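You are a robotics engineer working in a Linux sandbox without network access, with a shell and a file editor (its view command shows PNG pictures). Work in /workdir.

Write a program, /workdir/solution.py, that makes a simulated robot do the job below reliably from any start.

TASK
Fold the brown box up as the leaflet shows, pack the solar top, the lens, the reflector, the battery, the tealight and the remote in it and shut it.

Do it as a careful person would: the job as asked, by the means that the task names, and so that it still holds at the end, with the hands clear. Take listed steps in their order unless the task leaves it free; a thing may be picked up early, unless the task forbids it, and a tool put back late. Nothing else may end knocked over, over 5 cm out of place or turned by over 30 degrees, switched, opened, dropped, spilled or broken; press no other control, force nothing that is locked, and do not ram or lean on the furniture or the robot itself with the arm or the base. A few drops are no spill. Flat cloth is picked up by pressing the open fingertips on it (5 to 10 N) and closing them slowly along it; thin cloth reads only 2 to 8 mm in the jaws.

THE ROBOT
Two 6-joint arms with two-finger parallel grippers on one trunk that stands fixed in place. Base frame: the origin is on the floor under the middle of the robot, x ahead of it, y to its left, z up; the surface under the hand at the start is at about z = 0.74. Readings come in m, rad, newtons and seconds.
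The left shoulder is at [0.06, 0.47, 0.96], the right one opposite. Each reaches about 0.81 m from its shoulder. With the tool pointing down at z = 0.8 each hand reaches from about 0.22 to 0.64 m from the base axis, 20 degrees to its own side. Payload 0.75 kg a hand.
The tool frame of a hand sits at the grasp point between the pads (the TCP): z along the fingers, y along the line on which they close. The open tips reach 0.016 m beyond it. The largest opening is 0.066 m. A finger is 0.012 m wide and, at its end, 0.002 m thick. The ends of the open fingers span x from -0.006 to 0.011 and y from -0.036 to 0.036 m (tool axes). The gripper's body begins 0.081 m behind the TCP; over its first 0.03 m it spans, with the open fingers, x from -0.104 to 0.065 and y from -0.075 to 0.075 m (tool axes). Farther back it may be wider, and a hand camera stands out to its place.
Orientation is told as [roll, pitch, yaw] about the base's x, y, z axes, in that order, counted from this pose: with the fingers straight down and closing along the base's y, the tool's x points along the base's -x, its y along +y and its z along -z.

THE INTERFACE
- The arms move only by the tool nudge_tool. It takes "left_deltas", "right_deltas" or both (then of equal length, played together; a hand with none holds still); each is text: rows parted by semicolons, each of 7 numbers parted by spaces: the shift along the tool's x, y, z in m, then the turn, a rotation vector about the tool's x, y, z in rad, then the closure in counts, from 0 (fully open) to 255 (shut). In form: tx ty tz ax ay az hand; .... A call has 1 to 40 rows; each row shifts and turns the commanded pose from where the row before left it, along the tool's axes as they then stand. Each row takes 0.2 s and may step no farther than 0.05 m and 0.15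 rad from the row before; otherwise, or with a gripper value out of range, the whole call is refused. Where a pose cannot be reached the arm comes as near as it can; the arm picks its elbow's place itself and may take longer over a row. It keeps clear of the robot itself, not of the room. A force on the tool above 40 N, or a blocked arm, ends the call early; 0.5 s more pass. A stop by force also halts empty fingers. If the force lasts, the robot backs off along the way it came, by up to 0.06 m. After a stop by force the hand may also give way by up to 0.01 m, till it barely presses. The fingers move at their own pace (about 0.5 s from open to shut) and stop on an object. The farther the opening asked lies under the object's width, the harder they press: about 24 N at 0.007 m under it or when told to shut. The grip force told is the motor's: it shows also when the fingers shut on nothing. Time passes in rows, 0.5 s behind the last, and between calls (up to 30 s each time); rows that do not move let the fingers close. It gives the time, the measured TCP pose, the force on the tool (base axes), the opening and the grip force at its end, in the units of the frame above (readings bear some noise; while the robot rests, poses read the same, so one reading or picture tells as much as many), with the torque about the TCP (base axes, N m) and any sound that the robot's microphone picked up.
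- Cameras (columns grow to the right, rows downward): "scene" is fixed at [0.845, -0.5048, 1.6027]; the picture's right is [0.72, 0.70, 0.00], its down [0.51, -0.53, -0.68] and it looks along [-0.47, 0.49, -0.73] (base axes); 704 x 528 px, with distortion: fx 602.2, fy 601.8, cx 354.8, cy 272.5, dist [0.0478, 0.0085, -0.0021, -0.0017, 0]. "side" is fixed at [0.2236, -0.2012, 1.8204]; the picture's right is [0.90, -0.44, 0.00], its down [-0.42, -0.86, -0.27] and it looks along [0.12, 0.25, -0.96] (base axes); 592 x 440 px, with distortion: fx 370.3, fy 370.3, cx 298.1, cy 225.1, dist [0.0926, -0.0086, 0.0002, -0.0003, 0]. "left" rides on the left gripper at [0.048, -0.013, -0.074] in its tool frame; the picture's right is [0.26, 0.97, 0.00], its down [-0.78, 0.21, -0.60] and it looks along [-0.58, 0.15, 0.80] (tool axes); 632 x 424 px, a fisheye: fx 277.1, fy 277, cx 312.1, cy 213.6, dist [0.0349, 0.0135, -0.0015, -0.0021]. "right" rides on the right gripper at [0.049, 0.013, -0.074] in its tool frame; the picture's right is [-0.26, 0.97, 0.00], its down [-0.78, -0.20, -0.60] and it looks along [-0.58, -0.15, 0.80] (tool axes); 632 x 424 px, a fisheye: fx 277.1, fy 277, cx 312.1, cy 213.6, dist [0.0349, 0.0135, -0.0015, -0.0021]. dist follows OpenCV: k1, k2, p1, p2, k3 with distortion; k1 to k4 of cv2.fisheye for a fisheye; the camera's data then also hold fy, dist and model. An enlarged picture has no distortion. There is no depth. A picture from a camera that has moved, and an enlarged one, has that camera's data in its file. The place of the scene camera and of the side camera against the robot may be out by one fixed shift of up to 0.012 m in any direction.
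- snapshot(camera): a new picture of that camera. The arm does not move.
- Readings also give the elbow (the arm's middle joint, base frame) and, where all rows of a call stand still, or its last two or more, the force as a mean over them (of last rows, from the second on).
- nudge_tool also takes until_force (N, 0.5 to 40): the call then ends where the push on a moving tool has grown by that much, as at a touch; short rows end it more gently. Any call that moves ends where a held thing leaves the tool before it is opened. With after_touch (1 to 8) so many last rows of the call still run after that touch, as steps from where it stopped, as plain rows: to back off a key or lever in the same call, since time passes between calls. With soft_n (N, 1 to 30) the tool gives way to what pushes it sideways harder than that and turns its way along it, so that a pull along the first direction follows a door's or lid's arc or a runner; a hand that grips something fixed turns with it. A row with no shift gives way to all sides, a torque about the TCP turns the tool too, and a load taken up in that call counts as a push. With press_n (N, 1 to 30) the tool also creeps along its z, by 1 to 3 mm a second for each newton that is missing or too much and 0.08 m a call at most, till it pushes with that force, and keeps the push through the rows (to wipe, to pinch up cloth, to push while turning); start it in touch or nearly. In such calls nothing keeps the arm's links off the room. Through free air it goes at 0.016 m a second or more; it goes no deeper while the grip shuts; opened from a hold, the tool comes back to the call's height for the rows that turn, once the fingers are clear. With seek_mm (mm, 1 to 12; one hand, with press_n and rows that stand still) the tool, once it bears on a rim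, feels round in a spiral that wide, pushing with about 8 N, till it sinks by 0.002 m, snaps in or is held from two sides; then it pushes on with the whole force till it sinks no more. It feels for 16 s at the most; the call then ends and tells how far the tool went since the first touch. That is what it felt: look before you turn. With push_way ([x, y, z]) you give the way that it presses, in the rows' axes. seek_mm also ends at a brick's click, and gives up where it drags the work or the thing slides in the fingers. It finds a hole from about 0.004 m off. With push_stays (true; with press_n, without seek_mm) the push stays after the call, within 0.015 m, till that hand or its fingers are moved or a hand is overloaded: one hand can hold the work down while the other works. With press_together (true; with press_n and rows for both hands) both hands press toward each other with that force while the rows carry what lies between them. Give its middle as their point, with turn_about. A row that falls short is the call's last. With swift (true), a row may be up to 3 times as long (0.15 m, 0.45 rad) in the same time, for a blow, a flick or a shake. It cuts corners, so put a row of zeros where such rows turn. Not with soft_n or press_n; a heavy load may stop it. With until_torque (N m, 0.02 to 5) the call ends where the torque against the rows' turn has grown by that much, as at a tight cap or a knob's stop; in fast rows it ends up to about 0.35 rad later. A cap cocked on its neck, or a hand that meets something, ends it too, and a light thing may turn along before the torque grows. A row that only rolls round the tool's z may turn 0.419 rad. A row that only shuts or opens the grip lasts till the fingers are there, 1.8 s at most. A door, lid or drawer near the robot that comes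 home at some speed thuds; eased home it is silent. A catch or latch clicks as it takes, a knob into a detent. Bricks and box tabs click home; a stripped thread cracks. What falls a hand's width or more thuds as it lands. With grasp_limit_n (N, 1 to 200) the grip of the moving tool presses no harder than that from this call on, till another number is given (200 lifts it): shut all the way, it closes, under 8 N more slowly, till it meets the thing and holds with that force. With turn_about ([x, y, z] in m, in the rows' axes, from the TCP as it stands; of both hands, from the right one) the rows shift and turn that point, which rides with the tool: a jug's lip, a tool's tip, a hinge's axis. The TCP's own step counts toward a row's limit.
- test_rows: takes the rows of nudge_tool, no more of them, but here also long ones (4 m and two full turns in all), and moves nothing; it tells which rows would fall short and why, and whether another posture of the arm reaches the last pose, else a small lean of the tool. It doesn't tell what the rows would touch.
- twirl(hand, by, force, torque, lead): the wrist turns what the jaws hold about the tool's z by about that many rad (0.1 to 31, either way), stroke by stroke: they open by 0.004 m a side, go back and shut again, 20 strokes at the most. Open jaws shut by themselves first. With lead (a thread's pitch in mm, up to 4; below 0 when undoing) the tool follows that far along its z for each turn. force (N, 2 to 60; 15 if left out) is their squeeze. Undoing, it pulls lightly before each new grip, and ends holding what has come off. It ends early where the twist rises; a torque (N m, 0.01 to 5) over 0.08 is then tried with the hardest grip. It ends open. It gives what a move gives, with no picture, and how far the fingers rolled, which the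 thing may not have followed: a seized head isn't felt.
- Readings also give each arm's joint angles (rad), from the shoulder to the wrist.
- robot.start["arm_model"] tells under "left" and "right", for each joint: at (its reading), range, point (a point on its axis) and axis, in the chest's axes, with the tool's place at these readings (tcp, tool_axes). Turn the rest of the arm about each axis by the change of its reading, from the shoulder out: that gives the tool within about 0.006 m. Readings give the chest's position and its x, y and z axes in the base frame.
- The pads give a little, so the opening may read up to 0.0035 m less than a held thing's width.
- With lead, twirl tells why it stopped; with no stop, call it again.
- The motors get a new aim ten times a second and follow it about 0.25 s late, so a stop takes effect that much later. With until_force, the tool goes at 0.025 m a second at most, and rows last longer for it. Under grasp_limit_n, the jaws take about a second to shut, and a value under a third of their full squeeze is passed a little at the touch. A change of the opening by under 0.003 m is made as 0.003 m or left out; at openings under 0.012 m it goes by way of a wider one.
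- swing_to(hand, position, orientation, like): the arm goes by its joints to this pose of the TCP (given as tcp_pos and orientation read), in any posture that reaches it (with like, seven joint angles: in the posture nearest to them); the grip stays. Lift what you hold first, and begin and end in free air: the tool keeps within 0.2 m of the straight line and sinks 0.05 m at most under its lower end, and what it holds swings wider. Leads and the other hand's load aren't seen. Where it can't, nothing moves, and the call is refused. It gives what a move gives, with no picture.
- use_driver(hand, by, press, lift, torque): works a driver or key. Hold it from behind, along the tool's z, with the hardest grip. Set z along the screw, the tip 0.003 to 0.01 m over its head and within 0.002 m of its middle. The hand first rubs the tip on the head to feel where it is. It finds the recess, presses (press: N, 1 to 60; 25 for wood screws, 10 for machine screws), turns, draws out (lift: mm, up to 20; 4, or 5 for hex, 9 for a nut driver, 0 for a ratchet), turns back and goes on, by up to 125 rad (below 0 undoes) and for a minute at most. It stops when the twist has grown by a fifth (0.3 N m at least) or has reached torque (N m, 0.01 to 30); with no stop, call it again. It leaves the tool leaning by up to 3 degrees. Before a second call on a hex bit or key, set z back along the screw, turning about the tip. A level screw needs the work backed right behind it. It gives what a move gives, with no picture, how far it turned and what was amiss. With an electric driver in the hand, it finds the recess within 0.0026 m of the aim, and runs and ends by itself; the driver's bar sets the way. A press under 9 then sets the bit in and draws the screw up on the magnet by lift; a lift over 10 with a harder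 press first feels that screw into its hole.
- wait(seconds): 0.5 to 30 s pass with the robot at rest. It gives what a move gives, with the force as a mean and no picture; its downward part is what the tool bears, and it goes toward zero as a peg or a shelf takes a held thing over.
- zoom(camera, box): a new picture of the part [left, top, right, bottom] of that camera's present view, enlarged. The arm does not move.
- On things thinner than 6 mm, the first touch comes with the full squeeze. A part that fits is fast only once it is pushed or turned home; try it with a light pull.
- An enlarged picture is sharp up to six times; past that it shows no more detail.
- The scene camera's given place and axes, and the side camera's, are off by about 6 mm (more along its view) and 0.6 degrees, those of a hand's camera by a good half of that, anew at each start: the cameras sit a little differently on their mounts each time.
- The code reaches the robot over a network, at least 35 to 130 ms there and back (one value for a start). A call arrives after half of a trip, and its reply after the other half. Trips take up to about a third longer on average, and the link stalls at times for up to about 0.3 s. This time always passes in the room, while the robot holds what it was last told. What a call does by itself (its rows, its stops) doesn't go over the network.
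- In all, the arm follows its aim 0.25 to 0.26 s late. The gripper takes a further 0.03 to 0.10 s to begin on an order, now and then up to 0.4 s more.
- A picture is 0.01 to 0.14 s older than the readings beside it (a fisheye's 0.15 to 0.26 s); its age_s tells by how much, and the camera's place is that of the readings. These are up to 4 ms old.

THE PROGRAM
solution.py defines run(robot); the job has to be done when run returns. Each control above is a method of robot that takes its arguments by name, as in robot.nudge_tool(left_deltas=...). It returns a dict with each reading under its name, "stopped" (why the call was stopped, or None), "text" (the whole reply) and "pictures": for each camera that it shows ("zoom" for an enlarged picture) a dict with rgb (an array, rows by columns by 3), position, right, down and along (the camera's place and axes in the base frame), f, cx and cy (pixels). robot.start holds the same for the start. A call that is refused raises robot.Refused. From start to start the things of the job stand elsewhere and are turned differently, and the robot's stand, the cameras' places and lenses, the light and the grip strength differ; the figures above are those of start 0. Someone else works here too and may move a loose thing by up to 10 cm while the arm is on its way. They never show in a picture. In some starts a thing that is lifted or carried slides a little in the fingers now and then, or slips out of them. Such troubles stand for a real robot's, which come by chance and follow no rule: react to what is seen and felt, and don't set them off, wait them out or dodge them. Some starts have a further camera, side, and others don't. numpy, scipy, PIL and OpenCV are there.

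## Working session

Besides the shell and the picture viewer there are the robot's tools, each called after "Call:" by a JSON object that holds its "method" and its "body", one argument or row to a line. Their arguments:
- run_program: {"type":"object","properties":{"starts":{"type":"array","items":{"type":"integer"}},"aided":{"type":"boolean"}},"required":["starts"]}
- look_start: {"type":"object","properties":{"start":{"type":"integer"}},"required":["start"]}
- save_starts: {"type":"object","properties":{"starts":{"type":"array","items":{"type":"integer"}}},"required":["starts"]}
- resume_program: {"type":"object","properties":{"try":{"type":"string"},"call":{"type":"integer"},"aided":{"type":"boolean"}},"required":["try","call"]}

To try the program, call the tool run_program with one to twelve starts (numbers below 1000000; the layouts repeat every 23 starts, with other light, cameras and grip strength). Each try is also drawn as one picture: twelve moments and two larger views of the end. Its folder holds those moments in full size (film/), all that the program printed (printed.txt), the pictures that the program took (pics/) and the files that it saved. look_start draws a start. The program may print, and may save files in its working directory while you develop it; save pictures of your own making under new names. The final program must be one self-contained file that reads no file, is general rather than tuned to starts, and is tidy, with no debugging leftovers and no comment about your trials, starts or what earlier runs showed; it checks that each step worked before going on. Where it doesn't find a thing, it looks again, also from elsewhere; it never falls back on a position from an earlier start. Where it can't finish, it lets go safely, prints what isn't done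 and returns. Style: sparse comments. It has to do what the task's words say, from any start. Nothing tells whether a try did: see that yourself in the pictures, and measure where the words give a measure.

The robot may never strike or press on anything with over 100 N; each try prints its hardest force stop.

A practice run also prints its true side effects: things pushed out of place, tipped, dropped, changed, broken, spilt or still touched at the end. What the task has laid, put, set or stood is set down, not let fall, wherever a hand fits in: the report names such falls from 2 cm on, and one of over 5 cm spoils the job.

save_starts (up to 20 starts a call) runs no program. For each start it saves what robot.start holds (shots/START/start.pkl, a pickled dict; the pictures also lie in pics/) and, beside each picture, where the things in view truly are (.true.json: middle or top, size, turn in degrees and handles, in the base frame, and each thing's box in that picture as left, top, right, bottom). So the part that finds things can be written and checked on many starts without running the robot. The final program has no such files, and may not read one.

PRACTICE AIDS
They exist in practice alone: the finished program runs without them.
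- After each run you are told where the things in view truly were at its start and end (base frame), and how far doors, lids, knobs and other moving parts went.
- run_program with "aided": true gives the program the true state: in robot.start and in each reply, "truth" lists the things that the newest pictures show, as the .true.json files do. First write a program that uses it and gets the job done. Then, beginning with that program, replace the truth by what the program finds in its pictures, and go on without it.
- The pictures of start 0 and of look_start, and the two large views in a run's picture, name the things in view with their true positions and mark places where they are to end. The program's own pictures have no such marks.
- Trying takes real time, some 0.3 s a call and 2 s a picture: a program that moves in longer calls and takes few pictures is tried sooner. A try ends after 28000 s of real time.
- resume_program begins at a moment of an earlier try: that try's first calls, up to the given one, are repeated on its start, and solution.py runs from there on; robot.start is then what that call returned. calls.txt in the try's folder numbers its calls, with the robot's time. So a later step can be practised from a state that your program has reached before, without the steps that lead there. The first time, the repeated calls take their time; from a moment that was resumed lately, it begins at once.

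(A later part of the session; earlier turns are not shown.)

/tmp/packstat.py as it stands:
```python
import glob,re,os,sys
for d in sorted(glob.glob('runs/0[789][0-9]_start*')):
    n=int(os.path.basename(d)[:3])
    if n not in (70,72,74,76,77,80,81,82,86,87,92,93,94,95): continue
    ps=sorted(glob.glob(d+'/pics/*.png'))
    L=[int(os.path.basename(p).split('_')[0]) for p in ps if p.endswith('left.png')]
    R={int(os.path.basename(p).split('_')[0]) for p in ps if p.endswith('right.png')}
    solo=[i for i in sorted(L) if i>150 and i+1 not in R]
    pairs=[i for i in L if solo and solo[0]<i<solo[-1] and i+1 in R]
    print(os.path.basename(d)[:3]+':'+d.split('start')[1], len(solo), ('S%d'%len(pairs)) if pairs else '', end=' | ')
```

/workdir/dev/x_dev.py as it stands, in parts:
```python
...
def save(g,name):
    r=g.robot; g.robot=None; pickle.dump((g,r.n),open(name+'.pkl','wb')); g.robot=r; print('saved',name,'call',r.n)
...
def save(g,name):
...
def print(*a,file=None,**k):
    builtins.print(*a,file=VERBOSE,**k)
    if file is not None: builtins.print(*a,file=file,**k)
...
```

View /tmp/ends098.png

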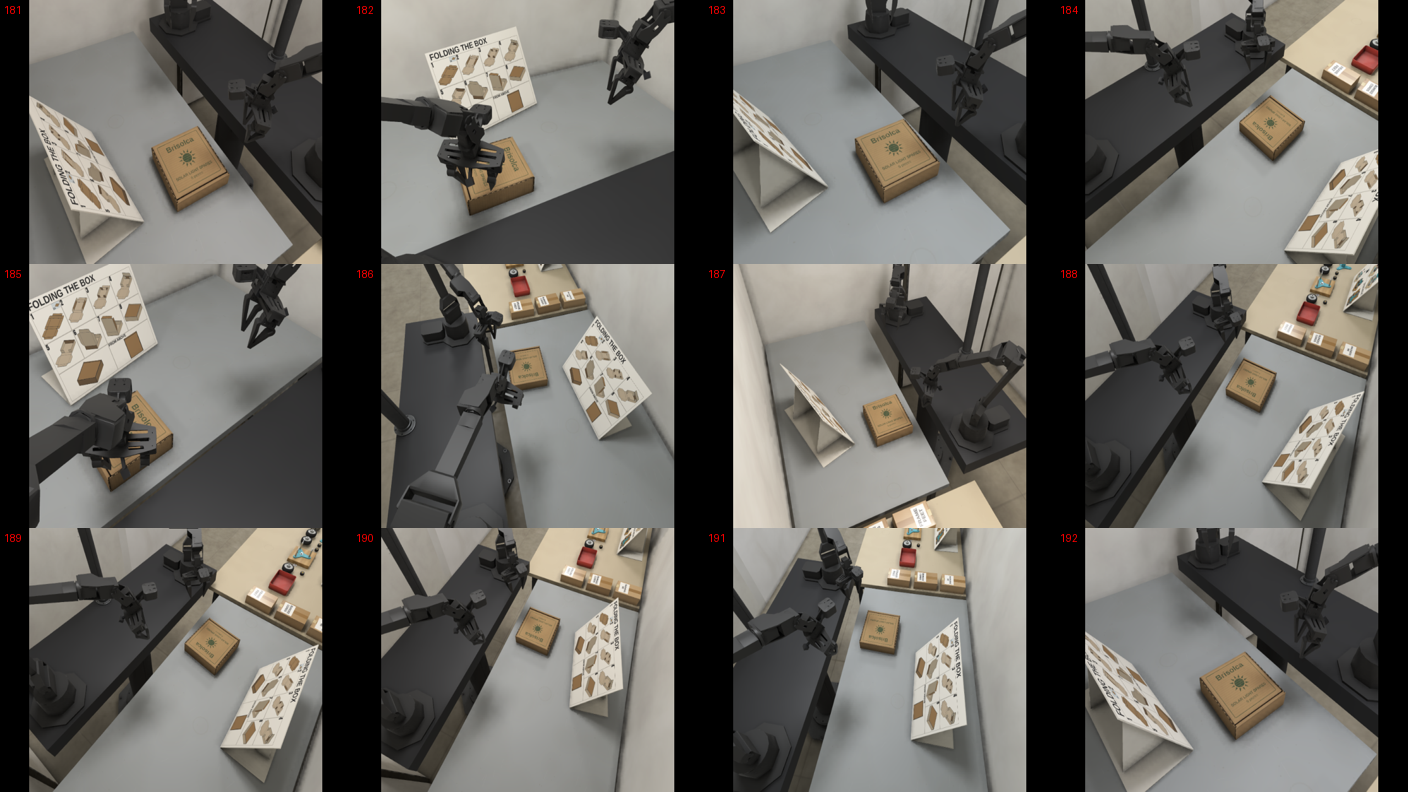

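View /workdir/runs/098_start191/film.png

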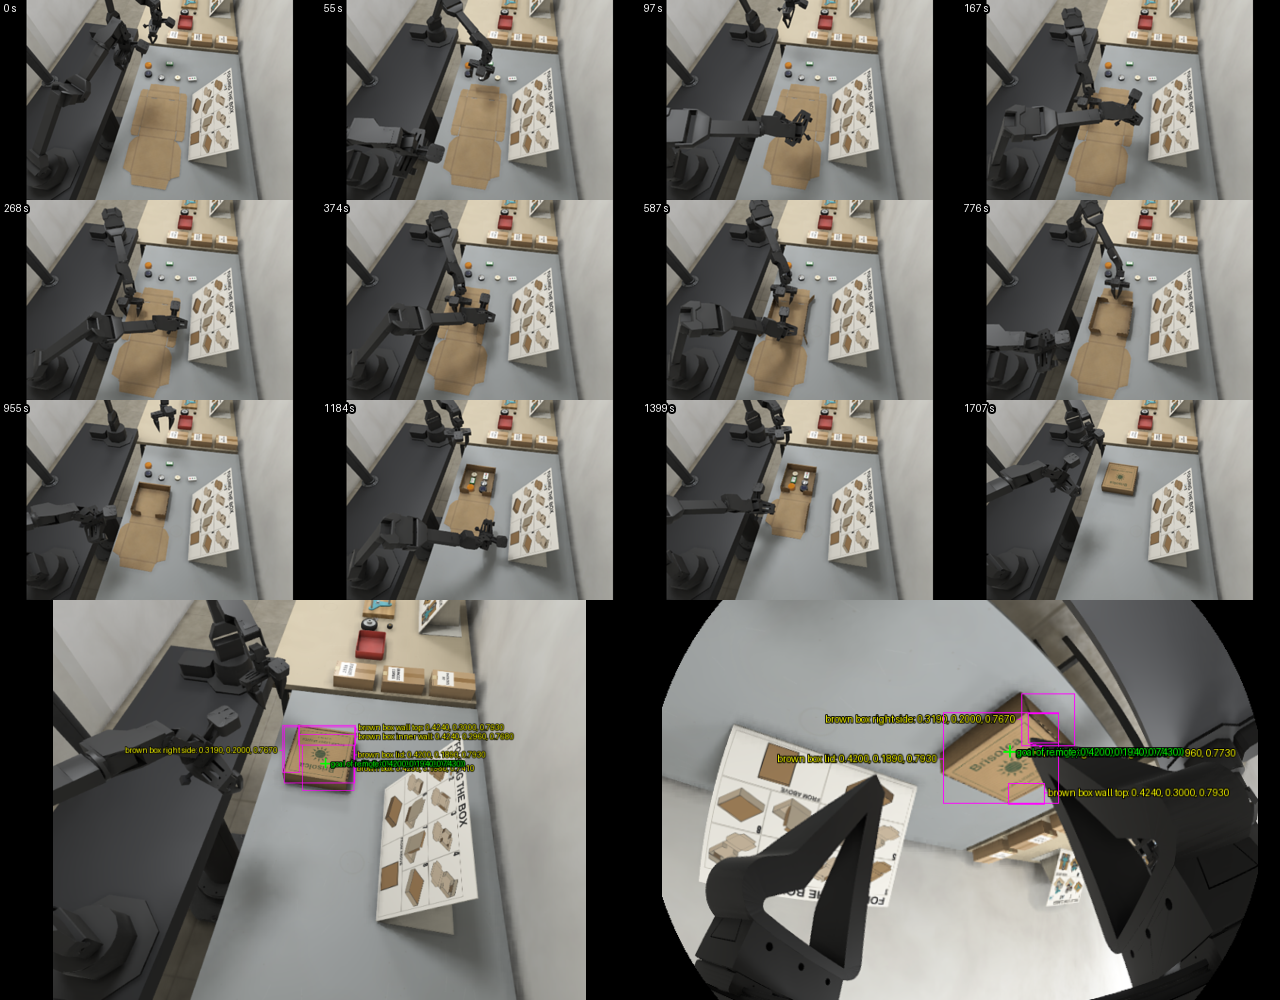

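```bash
cd /workdir; ls runs/095_start5003/film; python3 - <<'E'
from PIL import Image
import glob
a=Image.open('runs/098_start191/film/10_1399s.png').convert('RGB')
w,h=a.size; print(w,h)
a=a.crop((int(w*.3),int(h*.25),int(w*.65),int(h*.65))).resize((640,548),Image.LANCZOS)
b=Image.open(sorted(glob.glob('runs/095_start5003/film/*'))[-2]).convert('RGB').resize((730,548))
W=Image.new('RGB',(1370,548)); W.paste(a,(0,0)); W.paste(b,(640,0)); W.save('/tmp/chk.png')
E
sed -i 's/(70,72,74,76,77,80,81,82,86,87,92,93,94,95)/(98,99,100,101,102)/; s#runs/0\[789\]\[0-9\]_start\*#runs/[01][0-9][0-9]_start*#' /tmp/packstat.py; python3 /tmp/packstat.py
```

```text
00_0s.png
01_59s.png
02_97s.png
03_166s.png
04_241s.png
05_389s.png
06_549s.png
07_806s.png
08_950s.png
09_1168s.png
10_1371s.png
11_1681s.png
640 400
098:181 14  | 098:182 16  | 098:183 13  | 098:184 15  | 098:185 13  | 098:186 17  | 098:187 13  | 098:188 16  | 098:189 17  | 098:190 13  | 098:191 15  | 098:192 15  | 
```

View /tmp/chk.png

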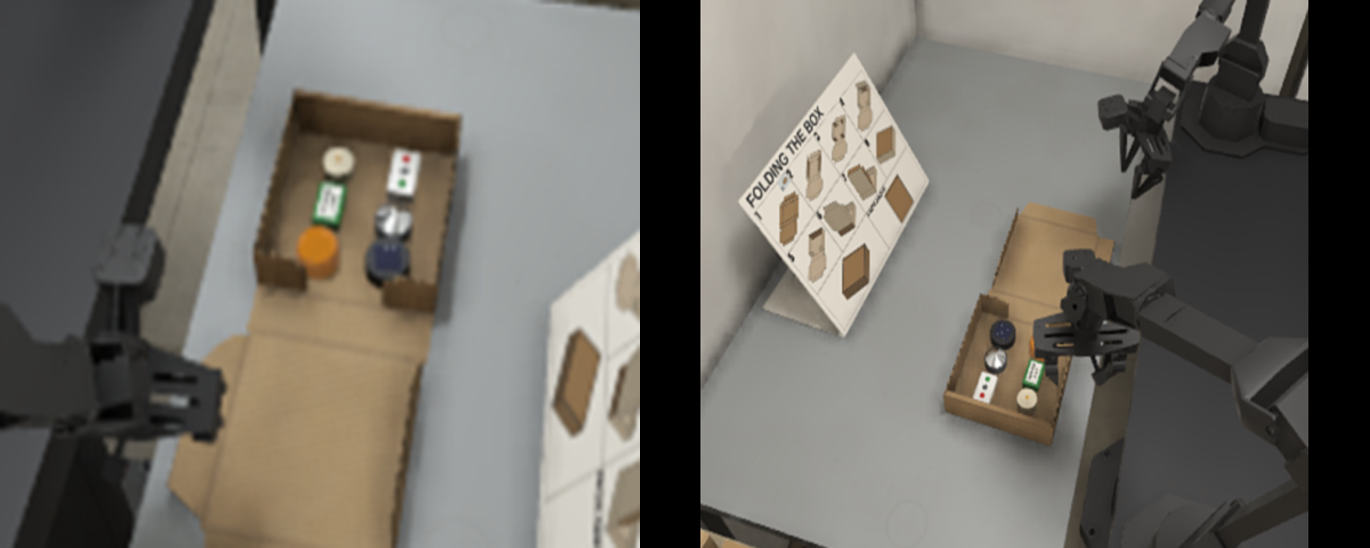

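Call:
{"method": "run_program", "body": {
  "starts": [193,194,195,196,197,198,199,200,201,202,203]
}}

```text
start 193: the program ran to its end; ended at 1782 s after 827 calls; force stops 0; side effects: none; picture: runs/099_start193/film.png
truly, at the start (base frame, m): brown box middle [0.409, -0.054, 0.741], turned 161.0 degrees; solar top middle [0.319, 0.25, 0.75], turned 31.0 degrees; brown box inside top [0.409, -0.056, 0.743], turned 161.0 degrees; lens middle [0.34, 0.389, 0.751], turned -17.0 degrees; reflector middle [0.54, 0.197, 0.752], turned 15.0 degrees; battery middle [0.459, 0.392, 0.748], turned -10.0 degrees; tealight middle [0.477, 0.296, 0.753], turned 32.0 degrees; remote middle [0.587, 0.371, 0.748], turned -4.0 degrees; brown box right side middle [0.289, -0.013, 0.741], turned to 0.0 degrees (shut 90.0, open 0.0); brown box right front ear middle [0.331, 0.112, 0.741], turned to -0.0 degrees (shut 90.0, open 0.0); brown box right back ear middle [0.247, -0.138, 0.741], turned to 0.0 degrees (shut 90.0, open 0.0); brown box front wall middle [0.452, 0.071, 0.741], turned to -0.0 degrees (shut 90.0, open 0.0); brown box wall top middle [0.461, 0.099, 0.741], turned to -0.0 degrees (shut 90.0, open 0.0); brown box inner wall middle [0.47, 0.125, 0.741], turned to 0.0 degrees (shut 90.0, open 0.0); brown box back wall middle [0.367, -0.179, 0.741], turned to -0.0 degrees (shut 90.0, open 0.0); brown box left side middle [0.53, -0.095, 0.741], turned to 0.0 degrees (shut 90.0, open 0.0)
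truly, at the end (base frame, m): brown box middle [0.398, 0.191, 0.741], turned 179.0 degrees; solar top middle [0.437, 0.129, 0.753], turned 28.0 degrees; brown box inside top [0.398, 0.19, 0.743], turned 179.0 degrees; lens middle [0.356, 0.13, 0.754], turned -94.0 degrees; reflector middle [0.439, 0.183, 0.755], turned -46.0 degrees; battery middle [0.36, 0.191, 0.751], turned -90.0 degrees; tealight middle [0.363, 0.244, 0.756], turned 1.0 degrees; remote middle [0.443, 0.246, 0.751], turned -90.0 degrees; brown box right side middle [0.296, 0.193, 0.767], turned to 90.3 degrees (shut 90.0, open 0.0); brown box right lid wing middle [0.303, 0.189, 0.772], turned to 95.3 degrees (shut 90.0, open 0.0); brown box wall top middle [0.399, 0.295, 0.793], turned to 88.4 degrees (shut 90.0, open 0.0); brown box lid flap middle [0.399, 0.287, 0.772], turned to 87.3 degrees (shut 90.0, open 0.0); brown box inner wall middle [0.399, 0.291, 0.768], turned to 90.8 degrees (shut 90.0, open 0.0); brown box front wall middle [0.399, 0.298, 0.767], turned to 89.4 degrees (shut 90.0, open 0.0); brown box lid middle [0.398, 0.184, 0.793], turned to 92.4 degrees (shut 90.0, open 0.0); brown box right back ear middle [0.323, 0.089, 0.767], turned to 89.5 degrees (shut 90.0, open 0.0)
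truly, parts that move: brown box right side turns from 90 (shut) to 0 (open) degrees: 0 at the start, 0 to 154.1 on the way, 90.3 at the end; brown box right front ear turns from 90 (shut) to 0 (open) degrees: -0 at the start, -56.6 to 155.5 on the way, 89.6 at the end; brown box right back ear turns from 90 (shut) to 0 (open) degrees: 0 at the start, -56.6 to 154.8 on the way, 89.5 at the end; brown box front wall turns from 90 (shut) to 0 (open) degrees: -0 at the start, -0.1 to 90.6 on the way, 89.4 at the end; brown box wall top turns from 90 (shut) to 0 (open) degrees: -0 at the start, -0 to 98.6 on the way, 88.4 at the end; brown box inner wall turns from 90 (shut) to 0 (open) degrees: 0 at the start, 0 to 110 on the way, 90.8 at the end; brown box back wall turns from 90 (shut) to 0 (open) degrees: -0 at the start, -3.1 to 90.5 on the way, 87.5 at the end; brown box left side turns from 90 (shut) to 0 (open) degrees: 0 at the start, 0 to 159.2 on the way, 90.8 at the end
The box is folded, packed and shut.

start 194: the program ran to its end; ended at 1661 s after 779 calls; force stops 0; side effects: none; picture: runs/099_start194/film.png
truly, at the start (base frame, m): brown box middle [0.476, -0.044, 0.741], turned -173.0 degrees; solar top middle [0.329, 0.22, 0.75], turned -15.0 degrees; brown box inside top [0.476, -0.046, 0.743], turned -173.0 degrees; lens middle [0.376, 0.339, 0.751], turned 28.0 degrees; reflector middle [0.475, 0.254, 0.752], turned -21.0 degrees; battery middle [0.469, 0.335, 0.748], turned -1.0 degrees; tealight middle [0.591, 0.251, 0.753], turned 26.0 degrees; remote middle [0.552, 0.328, 0.748], turned -13.0 degrees; brown box right side middle [0.35, -0.058, 0.741], turned to 0.0 degrees (shut 90.0, open 0.0); brown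 box right front ear middle [0.335, 0.073, 0.741], turned to -0.0 degrees (shut 90.0, open 0.0); brown box right back ear middle [0.365, -0.189, 0.741], turned to 0.0 degrees (shut 90.0, open 0.0); brown box front wall middle [0.461, 0.087, 0.741], turned to -0.0 degrees (shut 90.0, open 0.0); brown box wall top middle [0.458, 0.116, 0.741], turned to -0.0 degrees (shut 90.0, open 0.0); brown box back wall middle [0.491, -0.175, 0.741], turned to -0.0 degrees (shut 90.0, open 0.0); brown box inner wall middle [0.454, 0.144, 0.741], turned to 0.0 degrees (shut 90.0, open 0.0); brown box left side middle [0.602, -0.03, 0.741], turned to 0.0 degrees (shut 90.0, open 0.0)
truly, at the end (base frame, m): brown box middle [0.4, 0.192, 0.741], turned 179.0 degrees; solar top middle [0.442, 0.13, 0.753], turned -30.0 degrees; brown box inside top [0.4, 0.19, 0.743], turned 179.0 degrees; lens middle [0.358, 0.133, 0.754], turned 12.0 degrees; reflector middle [0.44, 0.187, 0.755], turned -37.0 degrees; battery middle [0.361, 0.197, 0.751], turned -92.0 degrees; tealight middle [0.364, 0.25, 0.756], turned -20.0 degrees; remote middle [0.44, 0.247, 0.751], turned -92.0 degrees; brown box right front ear middle [0.329, 0.297, 0.767], turned to 89.6 degrees (shut 90.0, open 0.0); brown box right side middle [0.298, 0.194, 0.767], turned to 90.0 degrees (shut 90.0, open 0.0); brown box right lid wing middle [0.305, 0.19, 0.771], turned to 97.3 degrees (shut 90.0, open 0.0); brown box wall top middle [0.402, 0.295, 0.792], turned to 91.2 degrees (shut 90.0, open 0.0); brown box lid flap middle [0.402, 0.287, 0.769], turned to 86.7 degrees (shut 90.0, open 0.0); brown box inner wall middle [0.402, 0.292, 0.767], turned to 88.0 degrees (shut 90.0, open 0.0); brown box lid middle [0.4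, 0.185, 0.791], turned to 93.0 degrees (shut 90.0, open 0.0); brown box front wall middle [0.402, 0.299, 0.767], turned to 89.4 degrees (shut 90.0, open 0.0)
truly, parts that move: brown box right side turns from 90 (shut) to 0 (open) degrees: 0 at the start, -0.1 to 155 on the way, 90 at the end; brown box right front ear turns from 90 (shut) to 0 (open) degrees: -0 at the start, -59.2 to 156.8 on the way, 89.6 at the end; brown box right back ear turns from 90 (shut) to 0 (open) degrees: 0 at the start, -59.1 to 156.8 on the way, 89.5 at the end; brown box front wall turns from 90 (shut) to 0 (open) degrees: -0 at the start, -0.1 to 90.6 on the way, 89.4 at the end; brown box wall top turns from 90 (shut) to 0 (open) degrees: -0 at the start, -0 to 98.4 on the way, 91.2 at the end; brown box back wall turns from 90 (shut) to 0 (open) degrees: -0 at the start, -3.1 to 90.5 on the way, 87.6 at the end; brown box inner wall turns from 90 (shut) to 0 (open) degrees: 0 at the start, 0 to 110.6 on the way, 88 at the end; brown box left side turns from 90 (shut) to 0 (open) degrees: 0 at the start, 0 to 157.6 on the way, 90.4 at the end
The box is folded, packed and shut.

start 195: the program ran to its end; ended at 1736 s after 820 calls; force stops 0; side effects: none; picture: runs/099_start195/film.png
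truly, at the start (base frame, m): brown box middle [0.449, -0.04, 0.741], turned -160.0 degrees; solar top middle [0.374, 0.242, 0.75], turned 1.0 degrees; brown box inside top [0.449, -0.041, 0.743], turned -160.0 degrees; lens middle [0.371, 0.324, 0.751], turned 13.0 degrees; reflector middle [0.459, 0.262, 0.752], turned -3.0 degrees; battery middle [0.444, 0.36, 0.748], turned -7.0 degrees; tealight middle [0.564, 0.19, 0.753], turned -6.0 degrees; remote middle [0.562, 0.337, 0.748], turned -11.0 degrees; brown box right side middle [0.329, -0.083, 0.741], turned to 0.0 degrees (shut 90.0, open 0.0); brown box right front ear middle [0.284, 0.041, 0.741], turned to -0.0 degrees (shut 90.0, open 0.0); brown box front wall middle [0.403, 0.085, 0.741], turned to -0.0 degrees (shut 90.0, open 0.0); brown box wall top middle [0.394, 0.112, 0.741], turned to -0.0 degrees (shut 90.0, open 0.0); brown box inner wall middle [0.384, 0.138, 0.741], turned to 0.0 degrees (shut 90.0, open 0.0); brown box right back ear middle [0.375, -0.207, 0.741], turned to 0.0 degrees (shut 90.0, open 0.0); brown box back wall middle [0.494, -0.164, 0.741], turned to -0.0 degrees (shut 90.0, open 0.0); brown box left side middle [0.568, 0.004, 0.741], turned to 0.0 degrees (shut 90.0, open 0.0)
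truly, at the end (base frame, m): brown box middle [0.403, 0.196, 0.741], turned 179.0 degrees; solar top middle [0.445, 0.129, 0.753], turned -28.0 degrees; brown box inside top [0.403, 0.194, 0.743], turned 179.0 degrees; lens middle [0.362, 0.136, 0.754], turned -19.0 degrees; reflector middle [0.441, 0.187, 0.755], turned -19.0 degrees; battery middle [0.362, 0.194, 0.751], turned -91.0 degrees; tealight middle [0.363, 0.249, 0.756], turned -52.0 degrees; remote middle [0.443, 0.25, 0.751], turned -91.0 degrees; brown box right front ear middle [0.332, 0.3, 0.767], turned to 89.6 degrees (shut 90.0, open 0.0); brown box right side middle [0.302, 0.197, 0.767], turned to 90.2 degrees (shut 90.0, open 0.0); brown box right lid wing middle [0.309, 0.194, 0.772], turned to 98.1 degrees (shut 90.0, open 0.0); brown box wall top middle [0.404, 0.299, 0.793], turned to 88.3 degrees (shut 90.0, open 0.0); brown box lid flap middle [0.404, 0.291, 0.771], turned to 87.2 degrees (shut 90.0, open 0.0); brown box lid middle [0.403, 0.189, 0.792], turned to 92.4 degrees (shut 90.0, open 0.0); brown box inner wall middle [0.404, 0.296, 0.768], turned to 90.9 degrees (shut 90.0, open 0.0); brown box front wall middle [0.404, 0.303, 0.767], turned to 89.4 degrees (shut 90.0, open 0.0)
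truly, parts that move: brown box right side turns from 90 (shut) to 0 (open) degrees: 0 at the start, -0.1 to 158.1 on the way, 90.2 at the end; brown box right front ear turns from 90 (shut) to 0 (open) degrees: -0 at the start, -69.4 to 159.1 on the way, 89.6 at the end; brown box front wall turns from 90 (shut) to 0 (open) degrees: -0 at the start, -0.1 to 90.6 on the way, 89.4 at the end; brown box wall top turns from 90 (shut) to 0 (open) degrees: -0 at the start, -0 to 98.4 on the way, 88.3 at the end; brown box inner wall turns from 90 (shut) to 0 (open) degrees: 0 at the start, 0 to 110.7 on the way, 90.9 at the end; brown box right back ear turns from 90 (shut) to 0 (open) degrees: 0 at the start, -69.4 to 158.7 on the way, 89.5 at the end; brown box back wall turns from 90 (shut) to 0 (open) degrees: -0 at the start, -3.2 to 90.5 on the way, 87.6 at the end; brown box left side turns from 90 (shut) to 0 (open) degrees: 0 at the start, 0 to 153 on the way, 90.4 at the end
The box is folded, packed and shut.

start 196: the program ran to its end; ended at 1736 s after 807 calls; force stops 1, the hardest at 40 N; side effects: none; picture: runs/099_start196/film.png
truly, at the start (base frame, m): brown box middle [0.426, -0.06, 0.741], turned -170.0 degrees; solar top middle [0.374, 0.211, 0.75], turned 6.0 degrees; brown box inside top [0.426, -0.061, 0.743], turned -170.0 degrees; lens middle [0.293, 0.24, 0.751], turned 7.0 degrees; reflector middle [0.479, 0.223, 0.752], turned -28.0 degrees; battery middle [0.452, 0.295, 0.748], turned 18.0 degrees; tealight middle [0.547, 0.243, 0.753], turned -6.0 degrees; remote middle [0.644, 0.225, 0.748], turned 11.0 degrees; brown box right front ear middle [0.277, 0.048, 0.741], turned to -0.0 degrees (shut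 90.0, open 0.0); brown box right side middle [0.301, -0.082, 0.741], turned to 0.0 degrees (shut 90.0, open 0.0); brown box front wall middle [0.402, 0.071, 0.741], turned to -0.0 degrees (shut 90.0, open 0.0); brown box wall top middle [0.397, 0.099, 0.741], turned to -0.0 degrees (shut 90.0, open 0.0); brown box inner wall middle [0.392, 0.127, 0.741], turned to 0.0 degrees (shut 90.0, open 0.0); brown box right back ear middle [0.325, -0.212, 0.741], turned to 0.0 degrees (shut 90.0, open 0.0); brown box left front ear middle [0.527, 0.094, 0.741], turned to -0.0 degrees (shut 90.0, open 0.0); brown box back wall middle [0.45, -0.19, 0.741], turned to -0.0 degrees (shut 90.0, open 0.0)
truly, at the end (base frame, m): brown box middle [0.406, 0.195, 0.741], turned 178.0 degrees; solar top middle [0.443, 0.132, 0.753], turned -11.0 degrees; brown box inside top [0.406, 0.193, 0.743], turned 178.0 degrees; lens middle [0.365, 0.134, 0.754], turned 2.0 degrees; reflector middle [0.449, 0.184, 0.755], turned -46.0 degrees; battery middle [0.368, 0.198, 0.751], turned 86.0 degrees; tealight middle [0.369, 0.249, 0.756], turned -53.0 degrees; remote middle [0.452, 0.247, 0.751], turned -92.0 degrees; brown box right side middle [0.305, 0.199, 0.767], turned to 90.1 degrees (shut 90.0, open 0.0); brown box right lid wing middle [0.311, 0.195, 0.771], turned to 95.3 degrees (shut 90.0, open 0.0); brown box right front ear middle [0.338, 0.301, 0.767], turned to 89.6 degrees (shut 90.0, open 0.0); brown box wall top middle [0.41, 0.298, 0.793], turned to 87.4 degrees (shut 90.0, open 0.0); brown box lid flap middle [0.41, 0.29, 0.769], turned to 86.8 degrees (shut 90.0, open 0.0); brown box lid middle [0.406, 0.188, 0.792], turned to 92.9 degrees (shut 90.0, open 0.0); brown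 box inner wall middle [0.41, 0.294, 0.768], turned to 91.8 degrees (shut 90.0, open 0.0); brown box front wall middle [0.41, 0.302, 0.767], turned to 89.4 degrees (shut 90.0, open 0.0)
truly, parts that move: brown box right front ear turns from 90 (shut) to 0 (open) degrees: -0 at the start, -54.8 to 156.9 on the way, 89.6 at the end; brown box right side turns from 90 (shut) to 0 (open) degrees: 0 at the start, -0.1 to 153.6 on the way, 90.1 at the end; brown box front wall turns from 90 (shut) to 0 (open) degrees: -0 at the start, -0.1 to 90.6 on the way, 89.4 at the end; brown box wall top turns from 90 (shut) to 0 (open) degrees: -0 at the start, -0 to 98.3 on the way, 87.4 at the end; brown box inner wall turns from 90 (shut) to 0 (open) degrees: 0 at the start, 0 to 109.8 on the way, 91.8 at the end; brown box right back ear turns from 90 (shut) to 0 (open) degrees: 0 at the start, -54.7 to 153.7 on the way, 89.5 at the end; brown box left front ear turns from 90 (shut) to 0 (open) degrees: -0 at the start, -65.8 to 158.7 on the way, 89.6 at the end; brown box back wall turns from 90 (shut) to 0 (open) degrees: -0 at the start, -3 to 90.5 on the way, 87.6 at the end
The box is folded, packed and shut.

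start 197: the program ran to its end; ended at 1758 s after 841 calls; force stops 1, the hardest at 40 N; side effects: none; picture: runs/099_start197/film.png
truly, at the start (base frame, m): brown box middle [0.434, -0.043, 0.741], turned -156.0 degrees; solar top middle [0.34, 0.212, 0.75], turned 16.0 degrees; brown box inside top [0.434, -0.044, 0.743], turned -156.0 degrees; lens middle [0.308, 0.296, 0.751], turned -15.0 degrees; reflector middle [0.447, 0.241, 0.752], turned 12.0 degrees; battery middle [0.435, 0.347, 0.748], turned 5.0 degrees; tealight middle [0.541, 0.195, 0.753], turned 31.0 degrees; remote middle [0.514, 0.377, 0.748], turned -11.0 degrees; brown box right front ear middle [0.264, 0.027, 0.741], turned to -0.0 degrees (shut 90.0, open 0.0); brown box front wall middle [0.38, 0.078, 0.741], turned to -0.0 degrees (shut 90.0, open 0.0); brown box right side middle [0.317, -0.094, 0.741], turned to 0.0 degrees (shut 90.0, open 0.0); brown box wall top middle [0.368, 0.105, 0.741], turned to -0.0 degrees (shut 90.0, open 0.0); brown box inner wall middle [0.357, 0.13, 0.741], turned to 0.0 degrees (shut 90.0, open 0.0); brown box left front ear middle [0.496, 0.13, 0.741], turned to -0.0 degrees (shut 90.0, open 0.0); brown box right back ear middle [0.371, -0.215, 0.741], turned to 0.0 degrees (shut 90.0, open 0.0); brown box left side middle [0.55, 0.009, 0.741], turned to 0.0 degrees (shut 90.0, open 0.0)
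truly, at the end (base frame, m): brown box middle [0.402, 0.196, 0.741], turned 179.0 degrees; solar top middle [0.442, 0.139, 0.753], turned 0.0 degrees; brown box inside top [0.402, 0.194, 0.743], turned 179.0 degrees; lens middle [0.363, 0.137, 0.754], turned -16.0 degrees; reflector middle [0.444, 0.193, 0.755], turned -34.0 degrees; battery middle [0.363, 0.198, 0.751], turned -90.0 degrees; tealight middle [0.365, 0.25, 0.756], turned -14.0 degrees; remote middle [0.443, 0.249, 0.751], turned -91.0 degrees; brown box right side middle [0.3, 0.197, 0.767], turned to 89.4 degrees (shut 90.0, open 0.0); brown box right front ear middle [0.331, 0.3, 0.767], turned to 89.6 degrees (shut 90.0, open 0.0); brown box right lid wing middle [0.306, 0.193, 0.771], turned to 94.0 degrees (shut 90.0, open 0.0); brown box wall top middle [0.403, 0.299, 0.793], turned to 90.0 degrees (shut 90.0, open 0.0); brown box lid flap middle [0.403, 0.291, 0.768], turned to 86.4 degrees (shut 90.0, open 0.0); brown box lid middle [0.402, 0.189, 0.791], turned to 93.3 degrees (shut 90.0, open 0.0); brown box inner wall middle [0.403, 0.296, 0.767], turned to 89.3 degrees (shut 90.0, open 0.0); brown box front wall middle [0.403, 0.303, 0.767], turned to 89.4 degrees (shut 90.0, open 0.0)
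truly, parts that move: brown box right front ear turns from 90 (shut) to 0 (open) degrees: -0 at the start, -27.4 to 154.5 on the way, 89.6 at the end; brown box front wall turns from 90 (shut) to 0 (open) degrees: -0 at the start, -0.1 to 90.6 on the way, 89.4 at the end; brown box right side turns from 90 (shut) to 0 (open) degrees: 0 at the start, -0.1 to 146 on the way, 89.4 at the end; brown box wall top turns from 90 (shut) to 0 (open) degrees: -0 at the start, -0 to 98.5 on the way, 90 at the end; brown box inner wall turns from 90 (shut) to 0 (open) degrees: 0 at the start, 0 to 110 on the way, 89.3 at the end; brown box left front ear turns from 90 (shut) to 0 (open) degrees: -0 at the start, -70.4 to 158.1 on the way, 89.6 at the end; brown box right back ear turns from 90 (shut) to 0 (open) degrees: 0 at the start, -27.4 to 152.9 on the way, 89.5 at the end; brown box left side turns from 90 (shut) to 0 (open) degrees: 0 at the start, 0 to 158.4 on the way, 90.7 at the end
The box is folded, packed and shut.

start 198: the program ran to its end; ended at 1765 s after 861 calls; force stops 0; side effects: none; picture: runs/099_start198/film.png
truly, at the start (base frame, m): brown box middle [0.416, -0.064, 0.741], turned 174.0 degrees; solar top middle [0.357, 0.218, 0.75], turned -3.0 degrees; brown box inside top [0.415, -0.065, 0.743], turned 174.0 degrees; lens middle [0.341, 0.322, 0.751], turned -23.0 degrees; reflector middle [0.449, 0.211, 0.752], turned -23.0 degrees; battery middle [0.442, 0.337, 0.748], turned 18.0 degrees; tealight middle [0.519, 0.215, 0.753], turned 7.0 degrees; remote middle [0.642, 0.23, 0.748], turned -4.0 degrees; brown box right side middle [0.289, -0.049, 0.741], turned to 0.0 degrees (shut 90.0, open 0.0); brown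 box right front ear middle [0.304, 0.082, 0.741], turned to -0.0 degrees (shut 90.0, open 0.0); brown box front wall middle [0.43, 0.068, 0.741], turned to -0.0 degrees (shut 90.0, open 0.0); brown box wall top middle [0.434, 0.096, 0.741], turned to -0.0 degrees (shut 90.0, open 0.0); brown box right back ear middle [0.275, -0.18, 0.741], turned to 0.0 degrees (shut 90.0, open 0.0); brown box inner wall middle [0.437, 0.125, 0.741], turned to 0.0 degrees (shut 90.0, open 0.0); brown box back wall middle [0.401, -0.195, 0.741], turned to -0.0 degrees (shut 90.0, open 0.0); brown box left side middle [0.542, -0.078, 0.741], turned to 0.0 degrees (shut 90.0, open 0.0)
truly, at the end (base frame, m): brown box middle [0.413, 0.205, 0.741], turned 178.0 degrees; solar top middle [0.449, 0.141, 0.753], turned -21.0 degrees; brown box inside top [0.413, 0.204, 0.743], turned 178.0 degrees; lens middle [0.372, 0.145, 0.754], turned -26.0 degrees; reflector middle [0.454, 0.201, 0.755], turned -70.0 degrees; battery middle [0.376, 0.208, 0.751], turned 87.0 degrees; tealight middle [0.377, 0.262, 0.756], turned -40.0 degrees; remote middle [0.455, 0.259, 0.751], turned -92.0 degrees; brown box right front ear middle [0.344, 0.311, 0.767], turned to 89.6 degrees (shut 90.0, open 0.0); brown box right lid wing middle [0.319, 0.205, 0.773], turned to 96.7 degrees (shut 90.0, open 0.0); brown box right side middle [0.312, 0.208, 0.767], turned to 90.6 degrees (shut 90.0, open 0.0); brown box wall top middle [0.416, 0.309, 0.792], turned to 91.4 degrees (shut 90.0, open 0.0); brown box lid flap middle [0.416, 0.301, 0.772], turned to 87.5 degrees (shut 90.0, open 0.0); brown box inner wall middle [0.416, 0.305, 0.767], turned to 87.8 degrees (shut 90.0, open 0.0); brown box lid middle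 [0.413, 0.198, 0.793], turned to 92.1 degrees (shut 90.0, open 0.0); brown box front wall middle [0.416, 0.312, 0.767], turned to 89.4 degrees (shut 90.0, open 0.0)
truly, parts that move: brown box right side turns from 90 (shut) to 0 (open) degrees: 0 at the start, 0 to 153.6 on the way, 90.6 at the end; brown box right front ear turns from 90 (shut) to 0 (open) degrees: -0 at the start, -54.9 to 156.4 on the way, 89.6 at the end; brown box front wall turns from 90 (shut) to 0 (open) degrees: -0 at the start, -0.1 to 90.6 on the way, 89.4 at the end; brown box wall top turns from 90 (shut) to 0 (open) degrees: -0 at the start, -0 to 98.4 on the way, 91.4 at the end; brown box right back ear turns from 90 (shut) to 0 (open) degrees: 0 at the start, -54.8 to 155.6 on the way, 89.5 at the end; brown box inner wall turns from 90 (shut) to 0 (open) degrees: 0 at the start, 0 to 109.7 on the way, 87.8 at the end; brown box back wall turns from 90 (shut) to 0 (open) degrees: -0 at the start, -3.1 to 90.5 on the way, 87.5 at the end; brown box left side turns from 90 (shut) to 0 (open) degrees: 0 at the start, 0 to 158.6 on the way, 90.2 at the end
The box is folded, packed and shut.

start 199: the program ran to its end; ended at 1768 s after 815 calls; force stops 0; side effects: none; picture: runs/099_start199/film.png
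truly, at the start (base frame, m): brown box middle [0.478, 0.006, 0.741], turned 165.0 degrees; solar top middle [0.34, 0.224, 0.75], turned -26.0 degrees; brown box inside top [0.478, 0.004, 0.743], turned 165.0 degrees; lens middle [0.344, 0.304, 0.751], turned 9.0 degrees; reflector middle [0.421, 0.277, 0.752], turned 16.0 degrees; battery middle [0.445, 0.345, 0.748], turned 6.0 degrees; tealight middle [0.522, 0.266, 0.753], turned -15.0 degrees; remote middle [0.535, 0.35, 0.748], turned 33.0 degrees; brown box right side middle [0.355, 0.04, 0.741], turned to 0.0 degrees (shut 90.0, open 0.0); brown box right back ear middle [0.321, -0.087, 0.741], turned to 0.0 degrees (shut 90.0, open 0.0); brown box back wall middle [0.443, -0.122, 0.741], turned to -0.0 degrees (shut 90.0, open 0.0); brown box right front ear middle [0.391, 0.167, 0.741], turned to -0.0 degrees (shut 90.0, open 0.0); brown box right lid wing middle [0.295, -0.216, 0.741], turned to 0.0 degrees (shut 90.0, open 0.0); stock carton middle [0.485, 0.695, 0.765], turned -91.0 degrees; brown box front wall middle [0.513, 0.133, 0.741], turned to -0.0 degrees (shut 90.0, open 0.0); brown box lid middle [0.409, -0.244, 0.741], turned to 0.0 degrees (shut 90.0, open 0.0)
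truly, at the end (base frame, m): brown box middle [0.418, 0.194, 0.741], turned 177.0 degrees; solar top middle [0.454, 0.134, 0.753], turned -44.0 degrees; brown box inside top [0.418, 0.192, 0.743], turned 177.0 degrees; lens middle [0.373, 0.134, 0.754], turned 6.0 degrees; reflector middle [0.459, 0.187, 0.755], turned -1.0 degrees; battery middle [0.378, 0.196, 0.751], turned -94.0 degrees; tealight middle [0.38, 0.25, 0.756], turned -62.0 degrees; remote middle [0.46, 0.247, 0.751], turned -93.0 degrees; brown box right side middle [0.316, 0.199, 0.767], turned to 89.9 degrees (shut 90.0, open 0.0); brown box right lid wing middle [0.324, 0.195, 0.772], turned to 99.6 degrees (shut 90.0, open 0.0); brown box right front ear middle [0.351, 0.301, 0.767], turned to 89.6 degrees (shut 90.0, open 0.0); brown box wall top middle [0.423, 0.297, 0.793], turned to 88.5 degrees (shut 90.0, open 0.0); brown box lid flap middle [0.423, 0.289, 0.771], turned to 87.2 degrees (shut 90.0, open 0.0); brown box lid middle [0.417, 0.187, 0.792], turned to 92.5 degrees (shut 90.0, open 0.0); brown box inner wall middle [0.423, 0.293, 0.768], turned to 90.7 degrees (shut 90.0, open 0.0); brown box front wall middle [0.423, 0.301, 0.767], turned to 89.4 degrees (shut 90.0, open 0.0)
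truly, parts that move: brown box right side turns from 90 (shut) to 0 (open) degrees: 0 at the start, 0 to 153.9 on the way, 89.9 at the end; brown box right back ear turns from 90 (shut) to 0 (open) degrees: 0 at the start, -56.3 to 157 on the way, 89.5 at the end; brown box back wall turns from 90 (shut) to 0 (open) degrees: -0 at the start, -3.2 to 90.5 on the way, 87.6 at the end; brown box right front ear turns from 90 (shut) to 0 (open) degrees: -0 at the start, -56.3 to 156.7 on the way, 89.6 at the end; brown box right lid wing turns from 90 (shut) to 0 (open) degrees: 0 at the start, 0 to 172 on the way, 99.6 at the end; brown box front wall turns from 90 (shut) to 0 (open) degrees: -0 at the start, -0.1 to 90.5 on the way, 89.4 at the end; brown box lid turns from 90 (shut) to 0 (open) degrees: 0 at the start, -5.4 to 92.5 on the way, 92.5 at the end; brown box lid flap turns from 90 (shut) to 0 (open) degrees: 0 at the start, 0 to 106.6 on the way, 87.2 at the end
The box is folded, packed and shut.

start 200: the program ran to its end; ended at 1724 s after 820 calls; force stops 0; side effects: none; picture: runs/099_start200/film.png
truly, at the start (base frame, m): brown box middle [0.466, -0.024, 0.741], turned 172.0 degrees; solar top middle [0.293, 0.24, 0.75], turned -34.0 degrees; brown box inside top [0.466, -0.025, 0.743], turned 172.0 degrees; lens middle [0.26, 0.328, 0.751], turned -10.0 degrees; reflector middle [0.415, 0.322, 0.752], turned -10.0 degrees; battery middle [0.406, 0.404, 0.748], turned 17.0 degrees; tealight middle [0.53, 0.291, 0.753], turned 41.0 degrees; remote middle [0.521, 0.371, 0.748], turned -7.0 degrees; brown box right side middle [0.34, -0.006, 0.741], turned to 0.0 degrees (shut 90.0, open 0.0); brown box right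 front ear middle [0.359, 0.125, 0.741], turned to -0.0 degrees (shut 90.0, open 0.0); brown box right back ear middle [0.322, -0.136, 0.741], turned to 0.0 degrees (shut 90.0, open 0.0); brown box front wall middle [0.485, 0.107, 0.741], turned to -0.0 degrees (shut 90.0, open 0.0); brown box wall top middle [0.489, 0.136, 0.741], turned to -0.0 degrees (shut 90.0, open 0.0); brown box back wall middle [0.448, -0.155, 0.741], turned to -0.0 degrees (shut 90.0, open 0.0); brown box inner wall middle [0.493, 0.164, 0.741], turned to 0.0 degrees (shut 90.0, open 0.0); brown box right lid wing middle [0.313, -0.267, 0.741], turned to 0.0 degrees (shut 90.0, open 0.0)
truly, at the end (base frame, m): brown box middle [0.41, 0.209, 0.741], turned -180.0 degrees; solar top middle [0.451, 0.147, 0.753], turned -35.0 degrees; brown box inside top [0.41, 0.208, 0.743], turned -180.0 degrees; lens middle [0.372, 0.145, 0.754], turned -101.0 degrees; reflector middle [0.452, 0.198, 0.755], turned -42.0 degrees; battery middle [0.371, 0.206, 0.751], turned -89.0 degrees; tealight middle [0.376, 0.26, 0.756], turned -6.0 degrees; remote middle [0.452, 0.259, 0.751], turned -90.0 degrees; brown box right front ear middle [0.338, 0.313, 0.767], turned to 89.6 degrees (shut 90.0, open 0.0); brown box right side middle [0.309, 0.209, 0.767], turned to 89.9 degrees (shut 90.0, open 0.0); brown box right lid wing middle [0.315, 0.206, 0.772], turned to 94.6 degrees (shut 90.0, open 0.0); brown box wall top middle [0.41, 0.313, 0.793], turned to 88.3 degrees (shut 90.0, open 0.0); brown box lid flap middle [0.41, 0.305, 0.771], turned to 87.1 degrees (shut 90.0, open 0.0); brown box inner wall middle [0.41, 0.309, 0.768], turned to 90.9 degrees (shut 90.0, open 0.0); brown box lid middle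 [0.41, 0.202, 0.792], turned to 92.6 degrees (shut 90.0, open 0.0); brown box front wall middle [0.41, 0.316, 0.767], turned to 89.4 degrees (shut 90.0, open 0.0)
truly, parts that move: brown box right side turns from 90 (shut) to 0 (open) degrees: 0 at the start, -0.1 to 153.4 on the way, 89.9 at the end; brown box right front ear turns from 90 (shut) to 0 (open) degrees: -0 at the start, -54.1 to 154.8 on the way, 89.6 at the end; brown box right back ear turns from 90 (shut) to 0 (open) degrees: 0 at the start, -54 to 156.2 on the way, 89.5 at the end; brown box front wall turns from 90 (shut) to 0 (open) degrees: -0 at the start, -0.1 to 90.5 on the way, 89.4 at the end; brown box wall top turns from 90 (shut) to 0 (open) degrees: -0 at the start, -0 to 98.3 on the way, 88.3 at the end; brown box back wall turns from 90 (shut) to 0 (open) degrees: -0 at the start, -3.2 to 90.5 on the way, 87.6 at the end; brown box inner wall turns from 90 (shut) to 0 (open) degrees: 0 at the start, 0 to 110.2 on the way, 90.9 at the end; brown box right lid wing turns from 90 (shut) to 0 (open) degrees: 0 at the start, 0 to 172 on the way, 94.6 at the end
The box is folded, packed and shut.

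start 201: the program ran to its end; ended at 1751 s after 828 calls; force stops 1, the hardest at 40 N; side effects: none; picture: runs/099_start201/film.png
truly, at the start (base frame, m): brown box middle [0.39, -0.06, 0.741], turned -154.0 degrees; solar top middle [0.317, 0.252, 0.75], turned -1.0 degrees; brown box inside top [0.391, -0.062, 0.743], turned -154.0 degrees; lens middle [0.291, 0.403, 0.751], turned -30.0 degrees; reflector middle [0.481, 0.204, 0.752], turned -30.0 degrees; battery middle [0.4, 0.375, 0.748], turned -4.0 degrees; tealight middle [0.468, 0.363, 0.753], turned -13.0 degrees; remote middle [0.555, 0.349, 0.748], turned -1.0 degrees; brown box front wall middle [0.332, 0.059, 0.741], turned to -0.0 degrees (shut 90.0, open 0.0); brown box wall top middle [0.319, 0.084, 0.741], turned to -0.0 degrees (shut 90.0, open 0.0); brown box inner wall middle [0.307, 0.11, 0.741], turned to 0.0 degrees (shut 90.0, open 0.0); brown box right side middle [0.276, -0.116, 0.741], turned to 0.0 degrees (shut 90.0, open 0.0); brown box right front ear middle [0.218, 0.003, 0.741], turned to -0.0 degrees (shut 90.0, open 0.0); brown box left side middle [0.504, -0.005, 0.741], turned to 0.0 degrees (shut 90.0, open 0.0); brown box left front ear middle [0.446, 0.114, 0.741], turned to -0.0 degrees (shut 90.0, open 0.0); brown box back wall middle [0.448, -0.179, 0.741], turned to -0.0 degrees (shut 90.0, open 0.0)
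truly, at the end (base frame, m): brown box middle [0.406, 0.188, 0.741], turned 176.0 degrees; solar top middle [0.442, 0.127, 0.753], turned 9.0 degrees; brown box inside top [0.406, 0.186, 0.743], turned 176.0 degrees; lens middle [0.365, 0.137, 0.754], turned -170.0 degrees; reflector middle [0.447, 0.178, 0.755], turned -51.0 degrees; battery middle [0.37, 0.195, 0.751], turned -94.0 degrees; tealight middle [0.371, 0.248, 0.756], turned -63.0 degrees; remote middle [0.45, 0.243, 0.751], turned -94.0 degrees; brown box right side middle [0.305, 0.195, 0.767], turned to 90.2 degrees (shut 90.0, open 0.0); brown box right lid wing middle [0.312, 0.191, 0.77], turned to 96.9 degrees (shut 90.0, open 0.0); brown box right front ear middle [0.342, 0.296, 0.767], turned to 89.6 degrees (shut 90.0, open 0.0); brown box wall top middle [0.414, 0.291, 0.793], turned to 88.8 degrees (shut 90.0, open 0.0); brown box lid middle [0.406, 0.181, 0.79], turned to 93.5 degrees (shut 90.0, open 0.0); brown box lid flap middle [0.413, 0.283, 0.767], turned to 86.3 degrees (shut 90.0, open 0.0); brown box inner wall middle [0.413, 0.287, 0.768], turned to 90.4 degrees (shut 90.0, open 0.0); brown box front wall middle [0.414, 0.294, 0.767], turned to 89.4 degrees (shut 90.0, open 0.0)
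truly, parts that move: brown box front wall turns from 90 (shut) to 0 (open) degrees: -0 at the start, -0.1 to 90.6 on the way, 89.4 at the end; brown box wall top turns from 90 (shut) to 0 (open) degrees: -0 at the start, -0 to 98.1 on the way, 88.8 at the end; brown box inner wall turns from 90 (shut) to 0 (open) degrees: 0 at the start, 0 to 109.8 on the way, 90.4 at the end; brown box right side turns from 90 (shut) to 0 (open) degrees: 0 at the start, 0 to 155.8 on the way, 90.2 at the end; brown box right front ear turns from 90 (shut) to 0 (open) degrees: -0 at the start, -62.1 to 157.4 on the way, 89.6 at the end; brown box left side turns from 90 (shut) to 0 (open) degrees: 0 at the start, 0 to 148 on the way, 89.2 at the end; brown box left front ear turns from 90 (shut) to 0 (open) degrees: -0 at the start, -33.4 to 154.2 on the way, 89.6 at the end; brown box back wall turns from 90 (shut) to 0 (open) degrees: -0 at the start, -3.2 to 90.5 on the way, 87.7 at the end
The box is folded, packed and shut.

start 202: the program ran to its end; ended at 1711 s after 820 calls; force stops 0; side effects: none; picture: runs/099_start202/film.png
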